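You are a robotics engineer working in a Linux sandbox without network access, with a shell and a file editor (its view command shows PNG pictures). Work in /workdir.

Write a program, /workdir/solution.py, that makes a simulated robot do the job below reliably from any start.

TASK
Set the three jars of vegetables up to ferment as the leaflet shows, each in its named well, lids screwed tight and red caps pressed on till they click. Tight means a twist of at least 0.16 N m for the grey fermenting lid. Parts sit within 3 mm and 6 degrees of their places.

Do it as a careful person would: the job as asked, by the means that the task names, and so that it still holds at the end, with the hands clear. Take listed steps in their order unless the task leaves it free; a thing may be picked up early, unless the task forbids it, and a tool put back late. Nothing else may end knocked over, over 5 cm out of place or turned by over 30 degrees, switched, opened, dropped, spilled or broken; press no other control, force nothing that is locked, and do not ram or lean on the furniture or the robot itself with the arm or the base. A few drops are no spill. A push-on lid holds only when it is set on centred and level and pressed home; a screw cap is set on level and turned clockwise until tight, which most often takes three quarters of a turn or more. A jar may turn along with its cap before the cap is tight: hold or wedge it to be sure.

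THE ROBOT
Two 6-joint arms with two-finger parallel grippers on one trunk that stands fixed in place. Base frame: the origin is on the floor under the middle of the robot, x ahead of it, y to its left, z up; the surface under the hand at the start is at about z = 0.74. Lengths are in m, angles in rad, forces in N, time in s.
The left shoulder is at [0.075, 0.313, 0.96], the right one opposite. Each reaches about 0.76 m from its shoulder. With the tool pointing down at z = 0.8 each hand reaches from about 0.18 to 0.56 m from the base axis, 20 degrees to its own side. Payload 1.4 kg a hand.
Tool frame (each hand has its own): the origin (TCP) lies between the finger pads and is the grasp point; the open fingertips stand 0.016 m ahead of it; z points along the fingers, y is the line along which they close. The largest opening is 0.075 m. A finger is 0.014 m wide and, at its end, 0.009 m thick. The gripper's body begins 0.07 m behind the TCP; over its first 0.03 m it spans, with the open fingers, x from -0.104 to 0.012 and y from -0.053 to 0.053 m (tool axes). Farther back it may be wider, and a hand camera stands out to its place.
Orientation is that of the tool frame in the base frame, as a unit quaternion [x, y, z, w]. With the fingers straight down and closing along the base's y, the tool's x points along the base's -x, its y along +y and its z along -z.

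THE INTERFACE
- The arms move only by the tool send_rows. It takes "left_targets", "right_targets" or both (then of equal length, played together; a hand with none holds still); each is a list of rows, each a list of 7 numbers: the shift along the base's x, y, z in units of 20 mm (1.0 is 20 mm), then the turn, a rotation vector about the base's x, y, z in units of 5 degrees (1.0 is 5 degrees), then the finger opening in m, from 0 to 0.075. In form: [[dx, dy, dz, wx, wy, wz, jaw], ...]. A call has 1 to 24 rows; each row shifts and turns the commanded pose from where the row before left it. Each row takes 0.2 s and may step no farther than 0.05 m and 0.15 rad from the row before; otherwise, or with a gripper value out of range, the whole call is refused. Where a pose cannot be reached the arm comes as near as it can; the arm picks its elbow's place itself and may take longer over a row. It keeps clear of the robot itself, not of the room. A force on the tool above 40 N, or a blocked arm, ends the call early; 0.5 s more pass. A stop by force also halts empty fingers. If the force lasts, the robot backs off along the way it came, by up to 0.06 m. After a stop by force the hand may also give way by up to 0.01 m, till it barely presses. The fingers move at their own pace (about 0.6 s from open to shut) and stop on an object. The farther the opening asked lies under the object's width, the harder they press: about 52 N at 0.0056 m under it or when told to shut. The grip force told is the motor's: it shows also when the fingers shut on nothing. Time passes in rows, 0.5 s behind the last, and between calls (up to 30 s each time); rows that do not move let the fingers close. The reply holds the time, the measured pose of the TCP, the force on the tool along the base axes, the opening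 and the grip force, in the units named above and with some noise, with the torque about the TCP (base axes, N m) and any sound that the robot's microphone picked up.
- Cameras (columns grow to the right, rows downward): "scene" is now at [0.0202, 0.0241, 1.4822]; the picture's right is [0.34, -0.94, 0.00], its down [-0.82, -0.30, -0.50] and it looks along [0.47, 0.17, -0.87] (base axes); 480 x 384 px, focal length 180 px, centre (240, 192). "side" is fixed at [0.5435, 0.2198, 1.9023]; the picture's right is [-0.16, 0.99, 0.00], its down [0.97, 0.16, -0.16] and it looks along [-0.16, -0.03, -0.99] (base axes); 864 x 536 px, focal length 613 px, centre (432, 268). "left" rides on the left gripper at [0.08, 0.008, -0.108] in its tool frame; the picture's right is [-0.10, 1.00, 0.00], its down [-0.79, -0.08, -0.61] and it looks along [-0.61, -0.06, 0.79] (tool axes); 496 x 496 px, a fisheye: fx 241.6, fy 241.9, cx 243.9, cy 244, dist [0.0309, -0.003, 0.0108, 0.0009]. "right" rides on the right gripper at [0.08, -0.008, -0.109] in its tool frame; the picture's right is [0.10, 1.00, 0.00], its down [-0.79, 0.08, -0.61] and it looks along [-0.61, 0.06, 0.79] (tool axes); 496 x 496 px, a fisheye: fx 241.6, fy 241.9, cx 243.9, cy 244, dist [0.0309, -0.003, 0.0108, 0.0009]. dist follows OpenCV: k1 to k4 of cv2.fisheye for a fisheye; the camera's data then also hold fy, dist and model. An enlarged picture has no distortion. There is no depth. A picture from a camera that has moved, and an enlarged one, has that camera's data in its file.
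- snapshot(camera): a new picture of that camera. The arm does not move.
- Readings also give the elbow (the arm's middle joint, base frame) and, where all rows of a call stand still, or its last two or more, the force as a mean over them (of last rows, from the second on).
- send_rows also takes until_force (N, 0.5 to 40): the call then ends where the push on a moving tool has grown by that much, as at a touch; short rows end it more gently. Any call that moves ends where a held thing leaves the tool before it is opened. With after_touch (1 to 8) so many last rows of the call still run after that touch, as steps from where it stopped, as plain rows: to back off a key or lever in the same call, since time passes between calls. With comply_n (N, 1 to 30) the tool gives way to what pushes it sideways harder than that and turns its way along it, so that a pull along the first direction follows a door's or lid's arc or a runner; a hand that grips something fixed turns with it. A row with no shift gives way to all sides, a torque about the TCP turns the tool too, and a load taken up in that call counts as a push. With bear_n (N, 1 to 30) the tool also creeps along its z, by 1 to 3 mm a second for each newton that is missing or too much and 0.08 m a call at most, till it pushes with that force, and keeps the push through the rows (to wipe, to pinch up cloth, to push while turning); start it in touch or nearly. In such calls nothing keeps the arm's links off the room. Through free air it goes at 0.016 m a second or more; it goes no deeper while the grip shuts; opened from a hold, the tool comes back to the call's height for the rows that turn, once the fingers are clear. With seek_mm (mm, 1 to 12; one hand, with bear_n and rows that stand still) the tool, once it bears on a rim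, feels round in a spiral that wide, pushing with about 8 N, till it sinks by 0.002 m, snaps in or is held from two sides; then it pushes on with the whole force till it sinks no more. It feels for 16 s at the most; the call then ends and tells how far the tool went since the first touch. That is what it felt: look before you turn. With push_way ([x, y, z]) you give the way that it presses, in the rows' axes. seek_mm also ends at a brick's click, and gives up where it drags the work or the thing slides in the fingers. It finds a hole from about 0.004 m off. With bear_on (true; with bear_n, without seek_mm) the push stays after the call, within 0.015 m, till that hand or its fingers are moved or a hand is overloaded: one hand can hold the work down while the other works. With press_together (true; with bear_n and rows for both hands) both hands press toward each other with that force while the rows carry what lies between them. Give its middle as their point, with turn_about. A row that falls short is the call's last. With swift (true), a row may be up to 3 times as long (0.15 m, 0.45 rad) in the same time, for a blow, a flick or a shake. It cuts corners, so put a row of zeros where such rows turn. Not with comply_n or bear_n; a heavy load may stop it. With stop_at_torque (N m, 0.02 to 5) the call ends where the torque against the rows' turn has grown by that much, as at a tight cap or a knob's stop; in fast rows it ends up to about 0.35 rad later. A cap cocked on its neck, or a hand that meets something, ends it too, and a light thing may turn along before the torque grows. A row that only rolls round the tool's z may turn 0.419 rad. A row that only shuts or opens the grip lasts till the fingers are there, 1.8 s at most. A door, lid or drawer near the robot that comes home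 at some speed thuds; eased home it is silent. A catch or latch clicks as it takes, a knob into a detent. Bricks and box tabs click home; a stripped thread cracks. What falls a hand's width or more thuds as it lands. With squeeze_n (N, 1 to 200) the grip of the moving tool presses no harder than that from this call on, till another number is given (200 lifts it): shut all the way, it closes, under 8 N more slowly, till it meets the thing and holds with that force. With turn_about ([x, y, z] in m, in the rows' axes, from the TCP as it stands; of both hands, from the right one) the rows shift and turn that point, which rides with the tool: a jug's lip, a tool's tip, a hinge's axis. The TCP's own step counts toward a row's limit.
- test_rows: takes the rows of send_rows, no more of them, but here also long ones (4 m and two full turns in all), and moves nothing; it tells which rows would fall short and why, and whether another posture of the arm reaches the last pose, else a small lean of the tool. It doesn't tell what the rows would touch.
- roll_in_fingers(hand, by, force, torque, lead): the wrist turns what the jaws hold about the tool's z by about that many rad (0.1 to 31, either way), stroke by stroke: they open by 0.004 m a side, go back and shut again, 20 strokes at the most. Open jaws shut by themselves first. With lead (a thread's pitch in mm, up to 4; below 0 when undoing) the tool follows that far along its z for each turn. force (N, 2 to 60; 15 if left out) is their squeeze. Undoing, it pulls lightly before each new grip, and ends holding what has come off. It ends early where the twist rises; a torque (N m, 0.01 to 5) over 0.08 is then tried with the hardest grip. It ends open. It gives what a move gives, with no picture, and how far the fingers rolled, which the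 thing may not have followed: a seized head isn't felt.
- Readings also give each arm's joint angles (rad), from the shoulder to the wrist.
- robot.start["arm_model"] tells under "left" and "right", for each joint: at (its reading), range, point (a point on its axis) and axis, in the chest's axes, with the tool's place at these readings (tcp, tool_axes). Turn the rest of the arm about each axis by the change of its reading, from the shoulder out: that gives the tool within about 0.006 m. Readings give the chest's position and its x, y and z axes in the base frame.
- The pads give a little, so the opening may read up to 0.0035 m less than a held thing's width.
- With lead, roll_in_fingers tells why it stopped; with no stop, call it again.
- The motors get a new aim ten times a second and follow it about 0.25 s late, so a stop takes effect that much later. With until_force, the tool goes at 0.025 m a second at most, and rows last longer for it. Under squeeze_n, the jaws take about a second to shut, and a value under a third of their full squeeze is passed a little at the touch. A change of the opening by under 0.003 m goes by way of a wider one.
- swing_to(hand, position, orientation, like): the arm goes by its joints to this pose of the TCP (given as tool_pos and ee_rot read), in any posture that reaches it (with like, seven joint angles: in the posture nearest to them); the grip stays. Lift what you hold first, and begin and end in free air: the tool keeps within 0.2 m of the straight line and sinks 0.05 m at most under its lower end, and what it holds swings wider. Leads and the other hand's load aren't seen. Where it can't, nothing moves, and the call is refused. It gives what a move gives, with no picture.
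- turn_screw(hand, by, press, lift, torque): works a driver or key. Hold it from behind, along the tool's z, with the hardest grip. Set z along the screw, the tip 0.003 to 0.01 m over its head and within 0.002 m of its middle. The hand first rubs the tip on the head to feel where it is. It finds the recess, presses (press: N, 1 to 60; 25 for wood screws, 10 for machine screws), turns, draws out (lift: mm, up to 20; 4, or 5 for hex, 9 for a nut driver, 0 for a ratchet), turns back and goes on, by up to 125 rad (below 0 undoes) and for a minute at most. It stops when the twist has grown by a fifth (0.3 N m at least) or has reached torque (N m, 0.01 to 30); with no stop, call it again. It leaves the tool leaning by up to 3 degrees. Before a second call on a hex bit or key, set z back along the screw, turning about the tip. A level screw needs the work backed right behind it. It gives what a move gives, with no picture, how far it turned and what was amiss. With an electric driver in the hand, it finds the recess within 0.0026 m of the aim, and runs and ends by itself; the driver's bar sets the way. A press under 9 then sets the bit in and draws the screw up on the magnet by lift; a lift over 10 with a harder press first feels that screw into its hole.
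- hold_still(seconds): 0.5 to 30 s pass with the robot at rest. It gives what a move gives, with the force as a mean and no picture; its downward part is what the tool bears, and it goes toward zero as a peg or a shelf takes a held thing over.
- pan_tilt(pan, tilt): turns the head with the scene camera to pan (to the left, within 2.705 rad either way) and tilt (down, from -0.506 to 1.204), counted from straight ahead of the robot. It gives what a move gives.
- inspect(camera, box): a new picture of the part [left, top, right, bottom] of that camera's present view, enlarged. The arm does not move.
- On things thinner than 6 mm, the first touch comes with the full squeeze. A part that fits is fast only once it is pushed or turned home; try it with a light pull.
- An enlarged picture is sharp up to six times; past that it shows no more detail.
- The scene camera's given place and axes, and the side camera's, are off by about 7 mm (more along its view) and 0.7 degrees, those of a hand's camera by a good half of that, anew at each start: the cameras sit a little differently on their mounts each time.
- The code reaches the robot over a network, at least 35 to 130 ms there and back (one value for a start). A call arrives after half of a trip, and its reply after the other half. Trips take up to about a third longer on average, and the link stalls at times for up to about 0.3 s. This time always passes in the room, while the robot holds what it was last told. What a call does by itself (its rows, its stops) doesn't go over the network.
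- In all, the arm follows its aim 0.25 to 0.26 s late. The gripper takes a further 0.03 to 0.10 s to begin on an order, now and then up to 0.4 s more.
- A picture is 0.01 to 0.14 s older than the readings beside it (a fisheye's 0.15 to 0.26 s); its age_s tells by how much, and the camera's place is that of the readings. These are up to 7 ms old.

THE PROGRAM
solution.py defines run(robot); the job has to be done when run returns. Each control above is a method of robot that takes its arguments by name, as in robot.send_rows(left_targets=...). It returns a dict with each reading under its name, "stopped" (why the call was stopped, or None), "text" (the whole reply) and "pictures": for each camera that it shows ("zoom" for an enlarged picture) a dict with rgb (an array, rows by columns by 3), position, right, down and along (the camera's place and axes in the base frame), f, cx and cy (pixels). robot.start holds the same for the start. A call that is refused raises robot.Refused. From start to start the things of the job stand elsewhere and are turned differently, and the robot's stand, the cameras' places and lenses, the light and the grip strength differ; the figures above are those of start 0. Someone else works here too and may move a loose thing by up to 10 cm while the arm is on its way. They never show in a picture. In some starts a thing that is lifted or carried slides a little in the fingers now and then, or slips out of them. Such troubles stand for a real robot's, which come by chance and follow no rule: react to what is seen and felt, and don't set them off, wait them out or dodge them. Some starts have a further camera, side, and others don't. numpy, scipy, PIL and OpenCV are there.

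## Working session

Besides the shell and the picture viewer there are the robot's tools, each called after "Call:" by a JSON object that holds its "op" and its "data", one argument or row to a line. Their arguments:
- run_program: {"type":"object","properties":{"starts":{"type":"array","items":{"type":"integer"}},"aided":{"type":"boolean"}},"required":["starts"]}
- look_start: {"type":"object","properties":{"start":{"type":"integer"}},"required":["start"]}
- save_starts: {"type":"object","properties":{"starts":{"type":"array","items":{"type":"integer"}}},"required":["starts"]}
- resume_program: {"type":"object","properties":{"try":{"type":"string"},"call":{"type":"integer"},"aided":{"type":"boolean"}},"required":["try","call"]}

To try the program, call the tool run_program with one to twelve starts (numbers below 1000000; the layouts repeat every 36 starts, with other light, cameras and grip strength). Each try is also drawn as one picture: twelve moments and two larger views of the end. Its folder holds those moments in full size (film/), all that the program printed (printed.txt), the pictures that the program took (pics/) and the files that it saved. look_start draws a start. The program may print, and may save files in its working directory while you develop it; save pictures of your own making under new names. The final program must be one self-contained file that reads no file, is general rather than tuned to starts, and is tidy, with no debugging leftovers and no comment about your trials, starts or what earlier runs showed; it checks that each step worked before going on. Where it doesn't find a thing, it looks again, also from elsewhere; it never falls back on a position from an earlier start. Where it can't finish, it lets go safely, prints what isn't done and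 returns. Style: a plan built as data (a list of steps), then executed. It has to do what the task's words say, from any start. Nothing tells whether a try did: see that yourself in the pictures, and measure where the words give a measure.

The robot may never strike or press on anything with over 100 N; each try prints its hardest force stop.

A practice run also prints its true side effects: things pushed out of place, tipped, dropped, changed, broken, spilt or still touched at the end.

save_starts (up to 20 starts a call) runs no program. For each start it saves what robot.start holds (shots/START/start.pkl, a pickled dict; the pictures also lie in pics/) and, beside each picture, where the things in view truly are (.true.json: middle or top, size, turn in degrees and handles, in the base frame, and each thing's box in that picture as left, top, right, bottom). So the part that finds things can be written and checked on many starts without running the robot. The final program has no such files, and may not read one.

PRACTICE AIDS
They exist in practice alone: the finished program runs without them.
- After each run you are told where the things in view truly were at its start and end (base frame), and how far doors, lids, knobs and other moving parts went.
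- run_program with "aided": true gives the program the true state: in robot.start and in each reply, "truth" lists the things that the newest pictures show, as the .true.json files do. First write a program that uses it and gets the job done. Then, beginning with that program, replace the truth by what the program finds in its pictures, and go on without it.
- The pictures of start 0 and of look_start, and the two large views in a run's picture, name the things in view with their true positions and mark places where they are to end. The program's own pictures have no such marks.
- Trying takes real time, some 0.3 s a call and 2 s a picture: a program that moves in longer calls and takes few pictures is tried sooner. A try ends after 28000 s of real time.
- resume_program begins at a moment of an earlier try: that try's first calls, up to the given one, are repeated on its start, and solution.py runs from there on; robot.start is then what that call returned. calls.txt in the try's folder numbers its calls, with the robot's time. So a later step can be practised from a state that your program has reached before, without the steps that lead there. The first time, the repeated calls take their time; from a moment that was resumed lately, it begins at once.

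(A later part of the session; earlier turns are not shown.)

```bash
cd /workdir/dev; wc -l src/*.py; cat build.py; cat ed.py; cat harness.py
```

```text
   163 src/00_geometry.py
   207 src/10_shapes.py
   154 src/20_view.py
   173 src/30_belief.py
   537 src/40_sight.py
   166 src/50_arm.py
   415 src/60_planner.py
   590 src/70_job.py
  2405 total
import glob,sys
s=''.join(open(f).read().rstrip('\n')+'\n\n\n' for f in sorted(glob.glob('/workdir/dev/src/*.py'))).rstrip('\n')+'\n'
if len(sys.argv)>1 and sys.argv[1]!='final':
    s+=open('/workdir/dev/harness.py').read()+''.join(open(f).read() for f in sys.argv[2:])
open('/workdir/solution.py','w').write(s);compile(s,'solution.py','exec');print(len(s.split('\n')),'lines')
import glob
def sub(f,a,b,n=1):
    f=glob.glob('/workdir/dev/src/'+f+'*')[0];s=open(f).read();assert s.count(a)>=1,('missing',f,a);assert n==0 or s.count(a)==n,('count',s.count(a),a);open(f,'w').write(s.replace(a,b))
def cut(f,a,b,new):
    """replace from the start of a up to the start of b"""
    f=glob.glob('/workdir/dev/src/'+f+'*')[0];s=open(f).read();assert s.count(a)==1,('count',s.count(a),a);i=s.index(a);j=s.index(b,i+1) if b else len(s);open(f,'w').write(s[:i]+new+s[j:])


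# ======================= dev harness
import os,sys,time,traceback,pickle
np.set_printoptions(precision=4,suppress=True,linewidth=170)
LOG=sys.stdout;DATA=None;T0=time.time();WRITE_OV=True
def log(*a): LOG.write(' '.join(map(str,a))+'\n')
def f1(v,k=1e3): return '['+' '.join('%.1f'%(x*k) for x in np.ravel(v))+']'
def canvas(v,scale=1,gamma=1): return cv2.resize((255*(v.image[:,:,::-1]/255)**gamma).astype(np.uint8),None,fx=scale,fy=scale,interpolation=cv2.INTER_CUBIC)
def dots(im,px,scale=1,col=(0,255,0),r=.8):
    for x,y in (px+.5)*scale-.5:
        if abs(x)<5000 and abs(y)<5000: cv2.circle(im,(int(x*16),int(y*16)),int(16*r),col,-1,cv2.LINE_AA,4)
    return im
class Counter:
    def __init__(s,robot,n=0): s.robot=robot;s.start=robot.start;s.Refused=robot.Refused;s.n=n;s.truth={};s.last=None
    def __getattr__(s,n):
        if n.startswith('__'): raise AttributeError(n)
        def f(**k):
            r=getattr(s.robot,n)(**k);s.n+=1;s.last=r
            if r.get('truth') and r.get('pictures'): s.truth=r['truth']
            if DATA:
                d=dict(r);d['pictures']={c:{a:b for a,b in p.items() if a!='rgb'} for c,p in r.get('pictures',{}).items()}
                pickle.dump((s.n,n,k,d),DATA);DATA.flush()
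            for line in r.get('text','').split('\n'):
                if any(w in line.lower() for w in('sound','click','thud','crack','heard','stopped','short','reach','left the')): log('   TEXT',s.n,line[:300])
            return r
        return f
OWN={}
class Pick(pickle.Pickler):
    def persistent_id(s,o):
        if isinstance(o,Counter): return 'robot'
        if isinstance(o,type) and o.__module__==Counter.__module__ and o.__name__ in globals(): return 'cls '+o.__name__
    def reducer_override(s,o):
        if isinstance(o,View): return (object.__new__,(View,),{k:v for k,v in o.__dict__.items() if k in('focal','centre','fisheye','told','size')})
        if type(o).__module__==Counter.__module__ and isinstance(o,Exception): return (type(o),(str(o),))
        return NotImplemented
def dump(o,f): Pick(open(f,'wb')).dump(o)
def undump(f,robot):
    u=pickle.Unpickler(open(f,'rb'));u.persistent_load=lambda i:robot if i=='robot' else globals()[i[4:]];return u.load()
def overlay(S,look,scale=1,only=None):
    im=canvas(look.view,scale,.8);m=cv2.resize(look.view.open,None,fx=scale,fy=scale)<128;im[m]=im[m]*.75;P=S.placed()
    for t,F in P:
        if (only and t not in only) or t.kind in('rack','leaflet') and only: continue
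        r=S.visible_outline(look,t.shape,F,[e for e in P if e[0] is not t])[0]
        if len(r): dots(im,look.view.project(look.local(carry(F,r[::2,:3]))),scale,r=.6)
    return im
def wrap(cls,name):
    def deco(f):
        old=getattr(cls,name);setattr(cls,name,lambda s,*a,**k:f(old,s,*a,**k))
    return deco
NOTE=[]
@wrap(Sight,'absorb')
def _(old,s,look,seen,slopes,fit,*a):
    NOTE.append(fit);return old(s,look,seen,slopes,fit,*a)
def true_of(s,t):
    c=[x for x in (s.robot.truth or []) if x['name'].split()[-1]==t.kind and norm(np.array(x['centre'])-t.middle)<.03]
    return min(c,key=lambda x:norm(np.array(x['centre'])-t.middle)) if c else None
@wrap(Sight,'observe')
def _(old,s,look,things):
    out=[];m=s.measure
    def meas(look,t,placed):
        NOTE.clear();v=m(look,t,placed)
        if v is not None:
            e=f'{t.kind[:3]}:'+('MISS' if not v else '%.2f'%NOTE[-1].share)
            if v and (len(things)<5 or norm(NOTE[-1].twist[:3])>.003): e+=f1(t.frame[:3,:3]@NOTE[-1].twist[:3])
            out.append(e)
        elif len(things)<5: out.append(f'{t.kind[:3]}:none')
        return v
    s.measure=meas
    try: v=old(s,look,things)
    finally: del s.measure
    tr=''
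    if len(things)<5:
        for t in things:
            x=t.is_known() and true_of(s,t)
            if x: tr+=f" {t.kind[:3]}{'*' if t.in_hand() else ''}-true{f1(t.middle-x['centre'])} lean {lean(t.frame)/DEG:.1f}/{x['tilt']}"
    log(f'  look {s.robot.n}',' '.join(out),tr)
    if WRITE_OV: cv2.imwrite(f'ov/{s.robot.n:04d}.jpg',overlay(s,look,1,things if len(things)<5 else None))
    return v
@wrap(Sight,'lose')
def _(old,s,t):
    if t.known: log('  LOSE',t.kind,f1(t.middle))
    return old(s,t)
@wrap(Sight,'adopt')
def _(old,s,look,t):
    old(s,look,t);x=true_of(s,t);log('  FOUND',t.kind,f1(t.middle),'lean %.0f'%(lean(t.frame)/DEG),f1(t.frame[:3,2],1),'share %.2f'%NOTE[-1].share,x and f1(t.middle-x['centre']))
@wrap(Sight,'survey')
def _(old,s):
    old(s);log('  SURVEY missing',[t.kind for t in s.things if not t.known])
@wrap(Arm,'drive')
def _(old,s,path,free=True,press=0.):
    try: old(s,path,free,press)
    finally:
        T=chain(s.side,np.array([path[-1],s.joints]))[2];r=s.reply;h=''
        if s.held and not free:
            x=tru_(s.robot,s.held);h=f' foot {s.held.frame[2,3]*1e3:.1f} true {x}'
            if s.held.kind=='lid': h+=' jar %s'%(tru_(s.robot,s.held,'jar',.08),)
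        log(f"  drv {s.robot.n} {s.side[0]} n{len(path)} at{f1(s.frame[:3,3])} miss{f1((T[1]-T[0])[:3,3])} F{f1(r[s.side+'_wrist_force'],1)} Tz {s.felt()[1][2]:.2f} w {s.opening*1e3:.1f}",'' if free else f'p{np.max(press):.0f}',h)
def tru_(robot,thing,kind=None,d=.03):
    c=[x for x in (robot.last or {}).get('truth') or [] if x['name'].split()[-1]==(kind or thing.kind) and norm(np.array(x['centre'])-thing.middle)<d]
    c.sort(key=lambda x:norm(np.array(x['centre'])-thing.middle))
    return c and ' '.join('%.0f'%v for v in (*np.array(c[0]['centre'])*1e3,c[0]['yaw'],c[0]['tilt']))
@wrap(Arm,'grip')
def _(old,s,*a,**k):
    p=s.frame;r=old(s,*a,**k);log(f"  grip {s.robot.n} {a} -> {s.opening*1e3:.1f} f {s.reply[s.side+'_finger_force']} moved{f1((s.frame-p)[:3,3])}");return r
@wrap(Worker,'pick')
def _(old,s,m):
    z=m.grasp[:3,2];log(f'PICK {m.thing.kind} {m.arm.side} at{f1(m.thing.middle)} cost {m.cost:.2f} tilt {np.arccos(-z[2])/DEG:.0f} short {m.part.short} place {m.place is not None and (f1(m.place[:3,3]),f1(m.place[:3,2],1))}');return old(s,m)
@wrap(Worker,'attempt')
def _(old,s,step):
    if DATA: dump((s,PLAN),f'ck_{s.robot.n:04d}.pkl')
    log(f"STEP {step} {'(recover)' if s.trouble else ''} try {step.tries} call {s.robot.n} cpu {time.process_time():.0f} wall {time.time()-T0:.0f}")
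    return old(s,step)
for _n in('fit','recover','look_round','make_room'):
    @wrap(Worker,_n)
    def _(old,s,*a):
        try: return old(s,*a)
        except Exception as e:
            log('TROUBLE',repr(e),'at',[f'{f.name}:{f.lineno}' for f in traceback.extract_tb(e.__traceback__) if f.name not in('_','<lambda>')])
            if not isinstance(e,Trouble): log(traceback.format_exc())
            raise
def report(W):
    S=W.sight
    for v in VEGETABLES:
        o=[]
        for k in PARTS:
            t=W.sitting(k,v)
            if t:
                x,b=true_of(S,t),true_of(S,t.parent);r=inverse(t.parent.frame)@t.frame
                o.append(f"{k} est{f1(r[:3,3]-PARTS[k].seat*UP)}"+(f" true{f1(np.array(x['centre'])-b['centre'])} t{x['tilt']}" if x and b else ''))
        log('END',v,' | '.join(o))
def run(robot):
    global LOG,DATA,PLAN
    LOG=open('log.txt','w',buffering=1);DATA=open('replies.pkl','wb');os.makedirs('ov',exist_ok=True)
    d=dict(robot.start);pickle.dump(d,open('start.pkl','wb'))
    import builtins;globals()['print']=lambda *a,**k:log('PRINT',*a)
    PLAN,worker=make_plan(),Worker(Counter(robot))
    PLAN=PLAN_FILTER(PLAN)
    try:
        HOOK(worker)
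        while step:=worker.next_step(PLAN):
            worker.attempt(step)
            if time.time()-T0>WALL_LIMIT: log('WALL LIMIT');break
        worker.finish()
    except BaseException: log(traceback.format_exc());builtins.print('CRASH')
    dump((worker,PLAN),f'ck_{worker.robot.n:04d}.pkl');report(worker)
    undone=[str(step) for step in PLAN if step.kind and not worker.is_done(step)]
    log('UNDONE',undone,'calls',worker.robot.n,f'cpu {time.process_time():.0f} wall {time.time()-T0:.0f}');builtins.print('undone',len(undone))
PLAN_FILTER=lambda p:p
HOOK=lambda w:None
WALL_LIMIT=6000
@wrap(Worker,'hand_over')
def _(old,s,m):
    log('HANDOVER',m.thing.kind);r=old(s,m);log('HANDED');return r
@wrap(Planner,'meeting')
def _(old,s,a,b):
    fr,gr=old(s,a,b);log('  MEET',f1(fr[:3,3]),f1(fr[:3,2],1),'taker',f1(tilt_and_heading(gr),1/DEG),'giver',f1(tilt_and_heading(inverse(a.held.frame)@a.frame),1/DEG));return fr,gr
@wrap(Sight,'rests_otherwise')
def _(old,s,side,t):
    o=[];m=s.fit_resting
    def fr(look,t,F,others):
        f=m(look,t,F,others);o.append((len(f.points)*(f.share-.25)*norm(look.local(F[:3,3]))/.2,lean(F)/DEG,f.share));return f
    s.fit_resting=fr
    try: r=old(s,side,t)
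    finally: del s.fit_resting
    best={}
    for e in sorted(o[1:]): best[round(e[1])]=e
    x=true_of(s,t);log(f'  RESTS {s.robot.n}',t.kind,r,'now %.0f@%.0f/%.2f'%o[0],'|',' '.join('%.0f@%.0f/%.2f'%e for e in best.values()),'true tilt',x and x['tilt']);return r
```

```bash
cd /workdir/dev; cat src/70_job.py
```

```text
# ---------------------------------------------------------------------------- the job

@dataclass
class Step:
    """One entry of the plan: a method of the Worker, and for "fit" the part and its jar."""
    action: str
    kind: str = ""
    vegetable: str = ""
    tries: int = 0
    done: bool = False

    def __str__(self):
        return f"{self.kind} for the {self.vegetable}" if self.kind else self.action.replace("_", " ")


def make_plan():
    """The leaflet's steps in its order, each for the three jars."""
    def fit(*kinds):
        return [Step("fit", kind, vegetable) for kind in kinds for vegetable in VEGETABLES]

    return [Step("look_round"), Step("make_room"), *fit("jar", "weight", "lid"),
            Step("make_room"), *fit("airlock", "float", "cap"), Step("look_round")]


def fills_grip(arm):
    return abs(arm.opening - arm.part.width + 0.001) < 0.004


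def is_tight(twists):
    return any(sum(twist > share * TIGHT_TWIST for twist in twists) >= count for share, count in ((1.6, 1), (1.0, 2), (0.87, 4)))


def seat_on(thing, base):
    """Where a thing's foot is in the frame of its base."""
    return (inverse(base.frame) @ thing.frame)[:3, 3]


def is_inside(thing, base):
    """Whether a part has passed the mouth of its base."""
    foot = seat_on(thing, base)
    return norm(foot[:2]) < 0.006 and foot[2] < PARTS[thing.kind].mouth - 0.0045


def in_grip(arm, height):
    """A point of the held part's axis, in the tool's frame."""
    return carry(inverse(arm.frame) @ arm.held.frame, height * UP)


def tilt_of(arm):
    """How the hand leans when the part that it holds is upright."""
    axis = (inverse(arm.frame) @ arm.held.frame)[:3, 2]
    return np.array([np.arctan2(-axis[0], -axis[2])])


def release_height(arm):
    """How low the held part's foot is to go on its base; round a float, the fingertips must stay over the rim."""
    if arm.held.kind != "float":
        return arm.part.release
    tips = carry(inverse(arm.held.frame) @ arm.frame, np.array([[0.007, 0, 0.016], [-0.007, 0, 0.016]]))
    return np.clip(arm.part.mouth + 0.004 - tips[:, 2].min(), arm.part.release, arm.part.mouth - 0.008)


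def holding_for(arm, base, grasp):
    """A function that gives the tool pose which has the held part's foot so high on base()."""
    def tool(height):
        seat = inverse(arm.frame) @ arm.held.frame
        mismatch = (grasp @ seat)[:2, :2]
        twirl = np.arctan2(mismatch[1, 0] - mismatch[0, 1], np.trace(mismatch))
        return base() @ pose(height * UP) @ spin(twirl) @ inverse(seat)
    return tool


class Worker:
    """Carries out the steps of the plan, checking each by sight and by feel."""

    MOST_TRIES = 8

    def __init__(self, robot):
        self.robot, belief = robot, Belief()
        self.arms = {side: Arm(robot, belief, side) for side in ARM_FOOT}
        self.sight = Sight(robot, belief, self.arms)
        self.planner = Planner(self.sight)
        self.trouble, self.last_aim, self.last_base = None, None, None
        self.fumbles, self.excused, self.combed_for = 0, set(), set()

    # ---- getting about

    @staticmethod
    def park_joints(arm):
        way = np.sign(ARM_FOOT[arm.side][1])
        return solve_joints(arm.side, pose([0.1, 0.62 * way, 1.02], pointing(1.45 * way, 0.25)))

    def park(self, arm):
        if not arm.parked:
            goal = self.park_joints(arm)
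            arm.travel([goal] if self.sight.table is None else self.planner.route(arm, goal, np.inf))
            arm.parked = True

    def go_over(self, arm, aim, thing=None):
        """Takes a hand to the pose aim(), pausing higher up for a look while its place is vague."""
        for other in self.arms.values():
            if other is not arm:
                self.park(other)
        self.last_aim = arm.side, aim()
        for height in (0.1, 0.05):
            if thing and arm.doubt(arm.joints_for(aim()), thing) > 0.006:
                inward = unit((ARM_FOOT[arm.side] - aim()[:3, 3]) * [1, 1, 0])
                stops = arm.joints_for(pose(height * UP + np.arange(0, 0.2, 0.02)[:, None] * inward) @ aim())
                stops = stops[joint_room(stops) > 0.05]
                if len(stops):
                    gaps = self.planner.gaps(arm, stops, WIDE_OPEN, self.planner.obstacles())
                    arm.travel(self.planner.route(arm, stops[gaps.clip(None, 0.015).argmax()]))
                    self.sight.glance(arm.side)
        arm.travel(self.planner.route(arm, arm.joints_for(aim())))

    # ---- looking

    def lost(self):
        return {thing for thing in self.sight.things if thing.kind in PARTS and not thing.known}

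    def look_at(self, point, arms):
        """Looks the table over round a point, with the handiest of these hands."""
        arm, tool = self.planner.viewpoint(point, arms)
        if arm:
            arm.jaw = WIDE_OPEN
            self.go_over(arm, lambda: tool)
            self.sight.comb(arm.side, point)

    def look_round(self, step=None):
        """Looks the table over with the head's camera and, for what that does not show, with the hands'."""
        for arm in self.arms.values():
            self.park(arm)
        if self.sight.table is None or not self.sight.one("well").known:
            self.robot.pan_tilt(pan=0.25 + 0.1 * np.sin(2.0 * step.tries - 2.0) if step else 0.25, tilt=0.9)
            self.robot.hold_still(seconds=0.5)
        self.sight.survey()
        if self.lost() - self.combed_for:
            self.combed_for = self.lost()
            last_seen = max((thing.last_seen for thing in self.lost()), key=norm)
            for middle in sorted(self.sight.cells(2, 5).mean(1), key=lambda middle: norm(middle - last_seen)):
                if self.lost():
                    self.look_at(middle, self.arms.values())
            self.combed_for = self.lost()

    def check_loose(self, arm, thing):
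        """Makes sure from where the hand hovers that a thing and its neighbours are there, and measures it closely."""
        before = thing.middle
        look, verdicts = self.sight.glance(arm.side)
        said = self.sight.peer(arm.side, [thing])[thing], verdicts.get(thing)
        missed = said[0] is False or said == (None, False)
        if (missed or thing.strayed or thing.match < 0.7 or lean(thing.frame) > 1) and self.sight.rests_otherwise(arm.side, thing):
            raise Moved(f"the {thing.kind} does not rest as it seemed to")
        if missed:
            mirage = thing.shape, thing.frame
            self.sight.lose(thing)
            self.sight.search([look], [thing.kind], before, fallen=True)
            self.sight.mirages += [mirage] * (not thing.known)
            raise (Moved if thing.known else Trouble)(f"the {thing.kind} is not where it was")
        gone = {other for other, there in verdicts.items() if there is False and other.is_loose()} - self.excused - {thing}
        if gone:
            self.excused |= gone
            raise Trouble(f"one {gone.pop().kind} is not where it was")
        if norm(thing.middle - before) > 0.012:
            raise Moved(f"the {thing.kind} has shifted")

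    def check_base(self, arm, base):
        """Makes sure that what the held part goes onto is there, and measures both closely."""
        verdicts = self.sight.glance(arm.side)[1]
        closely = self.sight.peer(arm.side, [base, arm.held])
        if closely[base] is False and not verdicts.get(self.sight.one("stand") if base.kind == "well" else base):
            if base.kind == "airlock":
                self.sight.lose(base)
            raise Trouble(f"the {base.kind} is not where it was")
        if closely[arm.held] is False and not verdicts.get(arm.held):
            raise Trouble(f"the {arm.held.kind} has turned in the fingers")

    def check_seat(self, arm, thing, base, strict):
        """Looks whether a part that was let go sits in its place."""
        part = PARTS[thing.kind]
        seen = self.sight.peer(arm.side, [thing], [base])[thing]
        for height in (part.seat, part.mouth - 0.012, part.mouth):
            if not seen:
                thing.put(base, pose(height * UP), spreads(2, 3, 3), spreads(2, 3, 4))
                seen = self.sight.glance(arm.side)[1].get(thing)
        if not seen:
            self.leave_on(thing, base, part.seat)
        if seen is False and thing.kind in ("airlock", "float", "cap"):
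            self.sight.lose(thing)
            raise Trouble(f"the {thing.kind} is not on the {base.kind}")
        seat = inverse(base.frame) @ thing.frame
        aside, over = norm(carry(seat, thing.shape.height / 2 * UP)[:2]), seat[2, 3] - part.seat
        amiss = over > 0.008 or strict and (over > 0.0025 or lean(seat) > 4.5 * DEG or aside > 0.0024 and not part.press)
        thing.home = not amiss or thing.kind == "float" and seat[2, 3] < part.release
        if amiss:
            raise Moved(f"the {thing.kind} sits {aside / MM:.1f} mm aside, {over / MM:.1f} mm high and leans {lean(seat) / DEG:.0f} degrees")

    # ---- taking and leaving

    def reach_for(self, move):
        """Brings the hand to its grasp on a thing, looking on the way."""
        arm, thing, part = move.arm, move.thing, move.part
        opening = part.opening if thing.is_loose() else min(part.width + part.wider + 0.004, WIDE_OPEN)

        def grasp(height=0.0):
            return raised(thing.frame @ move.grasp, height)

        if part.drags and arm.side not in self.sight.aimed:
            self.look_at(thing.middle * [0.6, 1, 1], [arm])
        arm.jaw = opening if arm.side in self.sight.aimed else WIDE_OPEN
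        self.go_over(arm, lambda: grasp(part.hover), thing)
        if arm.side not in self.sight.aimed:
            self.sight.aim_camera(arm)
        if arm.jaw != opening:
            arm.grip(opening)
        if thing.is_loose():
            self.check_loose(arm, thing)
        else:
            self.sight.glance(arm.side)
        arm.settle(grasp(part.hover), GRASP_POINT, 3 * MM)
        arm.glide(grasp(0.002))
        if self.sight.peer(arm.side, [thing])[thing] is False and thing.is_loose() and lean(thing.frame) < 1:
            self.sight.lose(thing)
            raise Trouble(f"the {thing.kind} is not at the fingertips")
        arm.settle(grasp(), GRASP_POINT, 1.3 * MM)

    def pick(self, move):
        self.reach_for(move)
        self.take_up(move.arm, move.thing, move.part)
        self.fumbles = 0

    def drag(self, move):
        """Presses lightly on a thing, draws it along the table and looks where it has got to."""
        arm, thing = move.arm, move.thing
        self.reach_for(move)
        way = pose((move.place - thing.frame)[:3, 3])
        path = arm.paced(arm.line_to(way @ arm.frame), 0.006)
        arm.bear(DRAG_PRESS, arm.joints)
        arm.drive(path, False, DRAG_PRESS)
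        arm.bear(0.0, path[-1])
        self.sight.lay(thing, way @ thing.frame, 10)
        thing.strayed = True
        arm.rise(move.part.hover)
        self.check_loose(arm, thing)

    def relocate(self, move):
        """Brings a thing to another place on the table."""
        if move.part.drags:
            self.drag(move)
        elif move.part.low:
            self.put_down(self.hand_over(move))
        else:
            self.pick(move)
            self.set_on_table(move.arm, move.place)

    @staticmethod
    def take_up(arm, thing, part):
        """Shuts the fingers on a thing, which squares it up between the pads."""
        arm.part = part
        arm.grip(0.0)
        if not fills_grip(arm):
            raise Hindered(f"the fingers shut to {arm.opening:.4f} m on the {thing.kind}")
        seat = inverse(arm.frame) @ thing.frame
        axis = seat[:3, 2]
        square = turn(np.cross(axis, unit(axis * [1, 0, 1]))) @ seat[:3, :3]
        point = carry(seat, part.grasp * UP) * [1, 0, 1]
        thing.put(arm, pose(point, square) @ pose(-part.grasp * UP),
                  np.array([1.0 * MM, 0.4 * MM, 1.0 * MM, 0.6 * DEG, 0.6 * DEG, 0.6 * DEG]),
                  np.array([5 * MM, 0.3 * MM, 5 * MM, 0.5 * DEG, 8 * DEG, 0.5 * DEG]), point)
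        arm.held = thing

    @staticmethod
    def let_go(arm, wider):
        arm.held = None
        arm.grip(min(arm.part.width + wider, WIDE_OPEN))

    def leave_on(self, thing, base, height):
        """Takes a part to rest on its base, which may have shifted under it."""
        if base.kind == "jar":
            self.sight.belief.loosen(base.part, spreads(1.2 if thing.kind == "lid" else 0.4, 0, 0))
        thing.put(base, pose(height * UP), spreads(*PARTS[thing.kind].play), spreads(2, 4, 3))

    def set_on_table(self, arm, place):
        thing = arm.held
        seated = holding_for(arm, lambda: place, self.planner.grasps(arm, thing, place, arm.part, tilt_of(arm))[1][0])
        arm.rise(0.025)
        self.go_over(arm, lambda: raised(seated(0.0), 0.02))
        self.sight.glance(arm.side)
        self.sight.peer(arm.side, [thing])
        arm.glide(raised(seated(0.0), 0.004))
        arm.settle(raised(seated(0.0), 0.004), in_grip(arm, 0), 3 * MM)
        for _ in range(3):
            over = (thing.frame - place)[2, 3]
            if over > 0.0005 and arm.felt()[0][2] < 6:
                arm.shift(-(over + 0.001) * UP, in_grip(arm, 0), free=False)
        self.sight.lay(thing, pose((thing.frame - place)[:3, 3] * [1, 1, 0]) @ place, 2)
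        self.let_go(arm, 0.02)
        arm.rise(arm.part.hover)
        if self.sight.peer(arm.side, [thing])[thing] is False:
            self.sight.lose(thing)
            raise Trouble(f"the {thing.kind} does not stay where it was set")

    def put_down(self, arm):
        """Sets what a hand holds on the handiest free spot, upright if that can be done."""
        thing, tilt = arm.held, tilt_of(arm)
        thing.strayed = True
        spots = self.planner.free_spots(thing, arm, arm, self.planner.obstacles(), tilt[0])
        places = [pose(spot) @ stance for spot in spots for stance in stances(thing.shape, (0, *thing.shape.falls), 8)]
        self.set_on_table(arm, min(places, key=lambda place: 5 * lean(place)
                                   + self.planner.grasps(arm, thing, place, arm.part, tilt)[0][0]))

    def hand_over(self, move):
        """Picks a fallen part up by its foot and lets the other hand take it by its top; gives that hand."""
        giver, thing, part = move.arm, move.thing, PARTS[move.thing.kind]
        taker = next(arm for arm in self.arms.values() if arm is not giver)
        if taker.side not in self.sight.aimed:
            self.look_at(self.sight.one("stand").middle, [taker])
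        self.pick(move)
        giver.rise(0.04)
        frame, grasp = self.planner.meeting(giver, taker)
        giver.travel(self.planner.route(giver, giver.joints_for(frame @ inverse(thing.frame) @ giver.frame)))
        self.sight.peer(giver.side, [thing])

        def reaching(distance):
            return thing.frame @ raised(grasp, distance)

        taker.jaw = part.opening
        taker.travel(self.planner.route(taker, taker.joints_for(reaching(STANDOFF))))
        self.sight.glance(taker.side)
        try:
            for distance in (part.hover, 0.003, 0.0):
                if not self.sight.peer(taker.side, [thing])[thing] and distance:
                    raise Trouble(f"the {thing.kind} is not to be seen in the other hand")
                taker.glide(reaching(distance))
                taker.settle(reaching(distance), GRASP_POINT, 1.5 * MM)
            self.take_up(taker, thing, part)
            self.let_go(giver, 0.02)
        finally:
            if not taker.held:
                taker.grip(part.opening)
            taker.glide(pose(STANDOFF * thing.frame[:3, 2]) @ taker.frame)
        return taker

    def make_room(self, step):
        """Moves the parts that the hands could not get at once the jars and what goes on them stand in the way."""
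        for thing in self.sight.things:
            for _ in range(3):
                move = thing.is_loose() and self.planner.way_out(thing)
                if move:
                    self.relocate(move)
                if not (move and move.part.drags):
                    break

    # ---- fitting

    def lower_in(self, arm, base, tool):
        """Lines the held part up over the mouth of its base and lowers it in, a little aside if it keeps catching."""
        thing, part, release = arm.held, arm.part, release_height(arm)
        over, inside = part.mouth + 0.004, max(part.mouth - 0.007, release)
        for aside in np.array([(0, 0, 0), (0, 0, 0), (2, 0, 0), (-2, 0, 0), (0, 2, 0), (0, -2, 0)]) * MM:
            aside = pose(carry(spin(tilt_and_heading(arm.frame)[1]), aside))
            arm.glide(aside @ tool(over))
            for _ in range(3):
                before = tool(over)
                self.sight.peer(arm.side, [base, thing])
                arm.settle(aside @ tool(over), in_grip(arm, 0), 1.1 * MM)
                if norm(carry(tool(over) - before, in_grip(arm, 0))) < 1.5 * MM:
                    break
            for _ in range(2):
                arm.shift(carry(aside @ tool(inside) - arm.frame, in_grip(arm, 0)), in_grip(arm, 0), free=False)
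                if seat_on(thing, base)[2] < inside + 0.002:
                    return arm.glide(aside @ tool(release), 0.006, free=False)
                if arm.felt()[0][2] > 6:
                    break
            self.sight.belief.loosen(base.part, spreads(0.6 * (base.kind == "jar"), 0, 0))
        raise Trouble(f"the {thing.kind} does not go onto the {base.kind}")

    def turning(self, arm, angle, level):
        """Joints that turn the held lid clockwise along its thread, by this angle or as far as they stay steady."""
        angles = np.arange(0, angle, TURN_STEP * np.sign(angle))
        axis = pose(arm.held.frame[:3, 3])
        path = arm.joints_for(raised(axis @ spin(-angles) @ inverse(axis) @ arm.frame, -THREAD_PITCH * angles / (2 * np.pi)))
        ease = self.planner.ease(arm, path, arm.held)
        return path[:1 + (ease[1:] > np.clip(ease[0], -0.35, level) - 0.04).cumprod().sum()]

    def screw_down(self, arm, jar):
        """Turns the lid stroke by stroke until it is tight, pressing the jar into its well so that it stays."""
        turned, twists = 0.0, []
        for _ in range(20):
            grasp, level = self.planner.stroke(arm, arm.held)
            arm.rest()
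            path, row = self.turning(arm, 3.6, level), 0
            while row + 1 < len(path) and not is_tight(twists):
                late = turned + row * TURN_STEP > 5 or max(twists, default=0) > TIGHT_TWIST / 2
                start, row = row, min(row + (5 if late else 10), len(path) - 1)
                arm.drive(path[start:row + 1], False, WEDGING_PRESS if late else 14.0)
                force, torque = arm.felt()
                if norm(force[:2]) > 13:
                    break
                twists.append(torque[2])
            arm.bear(0.0, path[row])
            turned += row * TURN_STEP
            if is_tight(twists):
                return
            if turned > 6 * np.pi:
                break
            self.regrip(arm, jar, grasp)
        raise Trouble("the lid does not get tight")

    def regrip(self, arm, jar, grasp):
        """Lets the lid go, turns the open hand back round it and takes it again."""
        lid, part = arm.held, arm.part
        axis = pose(lid.frame[:3, 3])
        self.leave_on(lid, jar, seat_on(lid, jar)[2])
        self.let_go(arm, WIDE_OPEN)
        away = spin(-np.arctan2(*(axis[:3, 3] - ARM_FOOT[arm.side])[1::-1]))
        tilts, headings = np.linspace(tilt_and_heading(away @ arm.frame), tilt_and_heading(away @ grasp), 12).T
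        arm.travel(arm.joints_for(axis @ inverse(away) @ part.held_at(headings, tilts)))
        self.sight.peer(arm.side, [lid])
        arm.settle(pose(lid.frame[:3, 3]) @ grasp, GRASP_POINT, 1.3 * MM)
        self.take_up(arm, lid, part)

    def drive_home(self, arm, base, tool):
        """Seats a part that has passed the mouth of its base: by screwing, by pressing or by centring it to drop."""
        thing, part, touching = arm.held, arm.part, arm.joints
        if thing.kind == "lid":
            arm.bear(part.press, touching)
            return self.screw_down(arm, base)
        if thing.kind == "cap":
            for force in (8.0, 14.0, 20.0, 26.0, 32.0):
                if not arm.clicked:
                    arm.bear(force, touching)
        elif part.press:
            for force in (part.press / 2, part.press):
                arm.bear(force, touching)
        if part.press:
            arm.rest()
        release = release_height(arm)
        self.sight.peer(arm.side, [base, thing])
        if not part.press:
            for _ in range(2):
                arm.settle(tool(release), in_grip(arm, thing.shape.height / 2), 0.8 * MM)
        if seat_on(thing, base)[2] > release + 0.004:
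            raise Trouble(f"the {thing.kind} does not go home")

    def base_of(self, kind, vegetable):
        onto = PARTS[kind].onto
        return self.sight.one("well", vegetable) if onto == "well" else self.sitting(onto, vegetable)

    def sitting(self, kind, vegetable):
        """The part of this kind that sits on a vegetable's stack, if there is one."""
        base = self.base_of(kind, vegetable)
        return next((thing for thing in self.sight.all(kind) if base and thing.parent is base), None)

    def fetch(self, step, base):
        """Takes the step's part in hand, by way of the table where no arm can do it all; gives that arm."""
        for _ in range(5):
            sitting = self.sitting(step.kind, step.vegetable)
            things = [sitting] if sitting else [thing for thing in self.sight.all(step.kind)
                                                if thing.is_loose() and thing.colour in (step.kind, step.vegetable)]
            if not things:
                if step.tries % 3 == 2:
                    self.combed_for, self.sight.mirages = set(), []
                raise Trouble(f"no {step.kind} is to be seen")
            move = self.planner.best_move(things, base)
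            if not np.isfinite(move.cost):
                break
            if move.place is None and not move.part.low:
                self.pick(move)
                return move.arm
            self.relocate(move)
        raise Trouble(f"no {step.kind} is within reach")

    def fit(self, step):
        """Puts one part in its place."""
        base = self.last_base = self.base_of(step.kind, step.vegetable)
        arm = self.busy_arm()
        if arm and (arm.part != PARTS[step.kind] or arm.held.colour not in (step.kind, step.vegetable) or self.fumbles > 1):
            self.put_down(arm)
        arm = self.busy_arm() or self.fetch(step, base)
        thing, part, arm.clicked = arm.held, arm.part, False
        if is_inside(thing, base):
            tool = holding_for(arm, lambda: base.frame, inverse(base.frame) @ arm.frame)
            if thing.kind == "lid":
                arm.drive(self.turning(arm, -0.9, 0.0), False, 14.0)
        else:
            arm.rise(0.025)
            cost, grasps = self.planner.fittings(arm, thing, base, tilt_of(arm))
            if not np.isfinite(cost[0]):
                raise Trouble(f"the {thing.kind} cannot be fitted as it is held")
            tool = holding_for(arm, lambda: base.frame, grasps[0])
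            self.go_over(arm, lambda: tool(part.mouth + 0.025), base)
            self.check_base(arm, base)
            self.lower_in(arm, base, tool)
        self.drive_home(arm, base, tool)
        self.leave_on(thing, base, part.seat)
        thing.home = thing.kind == "float"
        self.let_go(arm, part.wider)
        arm.rise(part.hover + 0.01)
        self.check_seat(arm, thing, base, strict=step.tries < self.MOST_TRIES / 2)
        if thing.kind == "cap" and not arm.clicked and step.tries < 3:
            thing.home = False
            raise Moved("the cap did not click")

    # ---- going through the plan

    def busy_arm(self):
        return next((arm for arm in self.arms.values() if arm.held), None)

    def free_hand(self, arm):
        """Finds out what a hand still holds, leaves a part that is in its place there, and draws the hand up."""
        thing, base = arm.held, self.last_base
        if thing:
            arm.grip(0.0)
            if not fills_grip(arm):
                self.sight.lose(thing)
                self.last_aim = arm.held = None
            elif base and base.is_known() and base.kind == arm.part.onto and arm.part.press and is_inside(thing, base):
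                self.leave_on(thing, base, seat_on(thing, base)[2])
                arm.held = None
        if not arm.held and not arm.jaw and arm.opening > 0.003 and arm.part:
            arm.grip(min(arm.opening + arm.part.wider, WIDE_OPEN))
        arm.rise(0.045)

    def recover(self, tries):
        """After trouble: takes the hands out of the work and, if they are empty, looks everything over."""
        trouble, self.trouble = self.trouble, None
        for arm in self.arms.values():
            if not arm.parked:
                self.free_hand(arm)
        if isinstance(trouble, Hindered) and self.last_aim:
            self.planner.grudges.append(self.last_aim)
        self.fumbles += 1
        self.sight.unsettle(0.3 * min(tries - 1, 2))
        if not self.busy_arm() and self.sight.one("well").known:
            self.look_round()

    def is_done(self, step):
        if not step.kind:
            return step.done
        thing = self.sitting(step.kind, step.vegetable)
        return bool(thing and thing.home)

    def next_step(self, plan):
        """The first step that is still to do and can be done: all that comes before it on its jar is done."""
        given_up = set()
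        for step in plan:
            if not self.is_done(step) and step.vegetable not in given_up:
                if step.tries < self.MOST_TRIES:
                    return step
                if not self.sight.one("well").known:
                    break
                given_up |= {step.vegetable} - {""}
        return None

    def attempt(self, step):
        step.tries += 1
        try:
            if self.trouble:
                self.recover(step.tries - 1)
                step.tries -= 1
                return
            getattr(self, step.action)(step)
            step.done, self.planner.grudges = True, []
        except Exception as trouble:
            print(f"{step}: {trouble}")
            self.trouble = None if isinstance(trouble, Moved) else trouble

    def finish(self):
        """Sets down what is still held and takes the hands clear."""
        for arm in self.arms.values():
            for _ in range(3):
                try:
                    if self.trouble and not arm.parked:
                        self.free_hand(arm)
                    if arm.held:
                        self.put_down(arm)
                    self.park(arm)
                    break
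                except Exception as trouble:
                    print(f"clearing the {arm.side} hand: {trouble}")
                    self.trouble = trouble


def run(robot):
    plan, worker = make_plan(), Worker(robot)
    while step := worker.next_step(plan):
        worker.attempt(step)
    worker.finish()
    undone = [str(step) for step in plan if step.kind and not worker.is_done(step)]
    print("Not done: " + ", ".join(undone) if undone else "All three jars are set up.")
```

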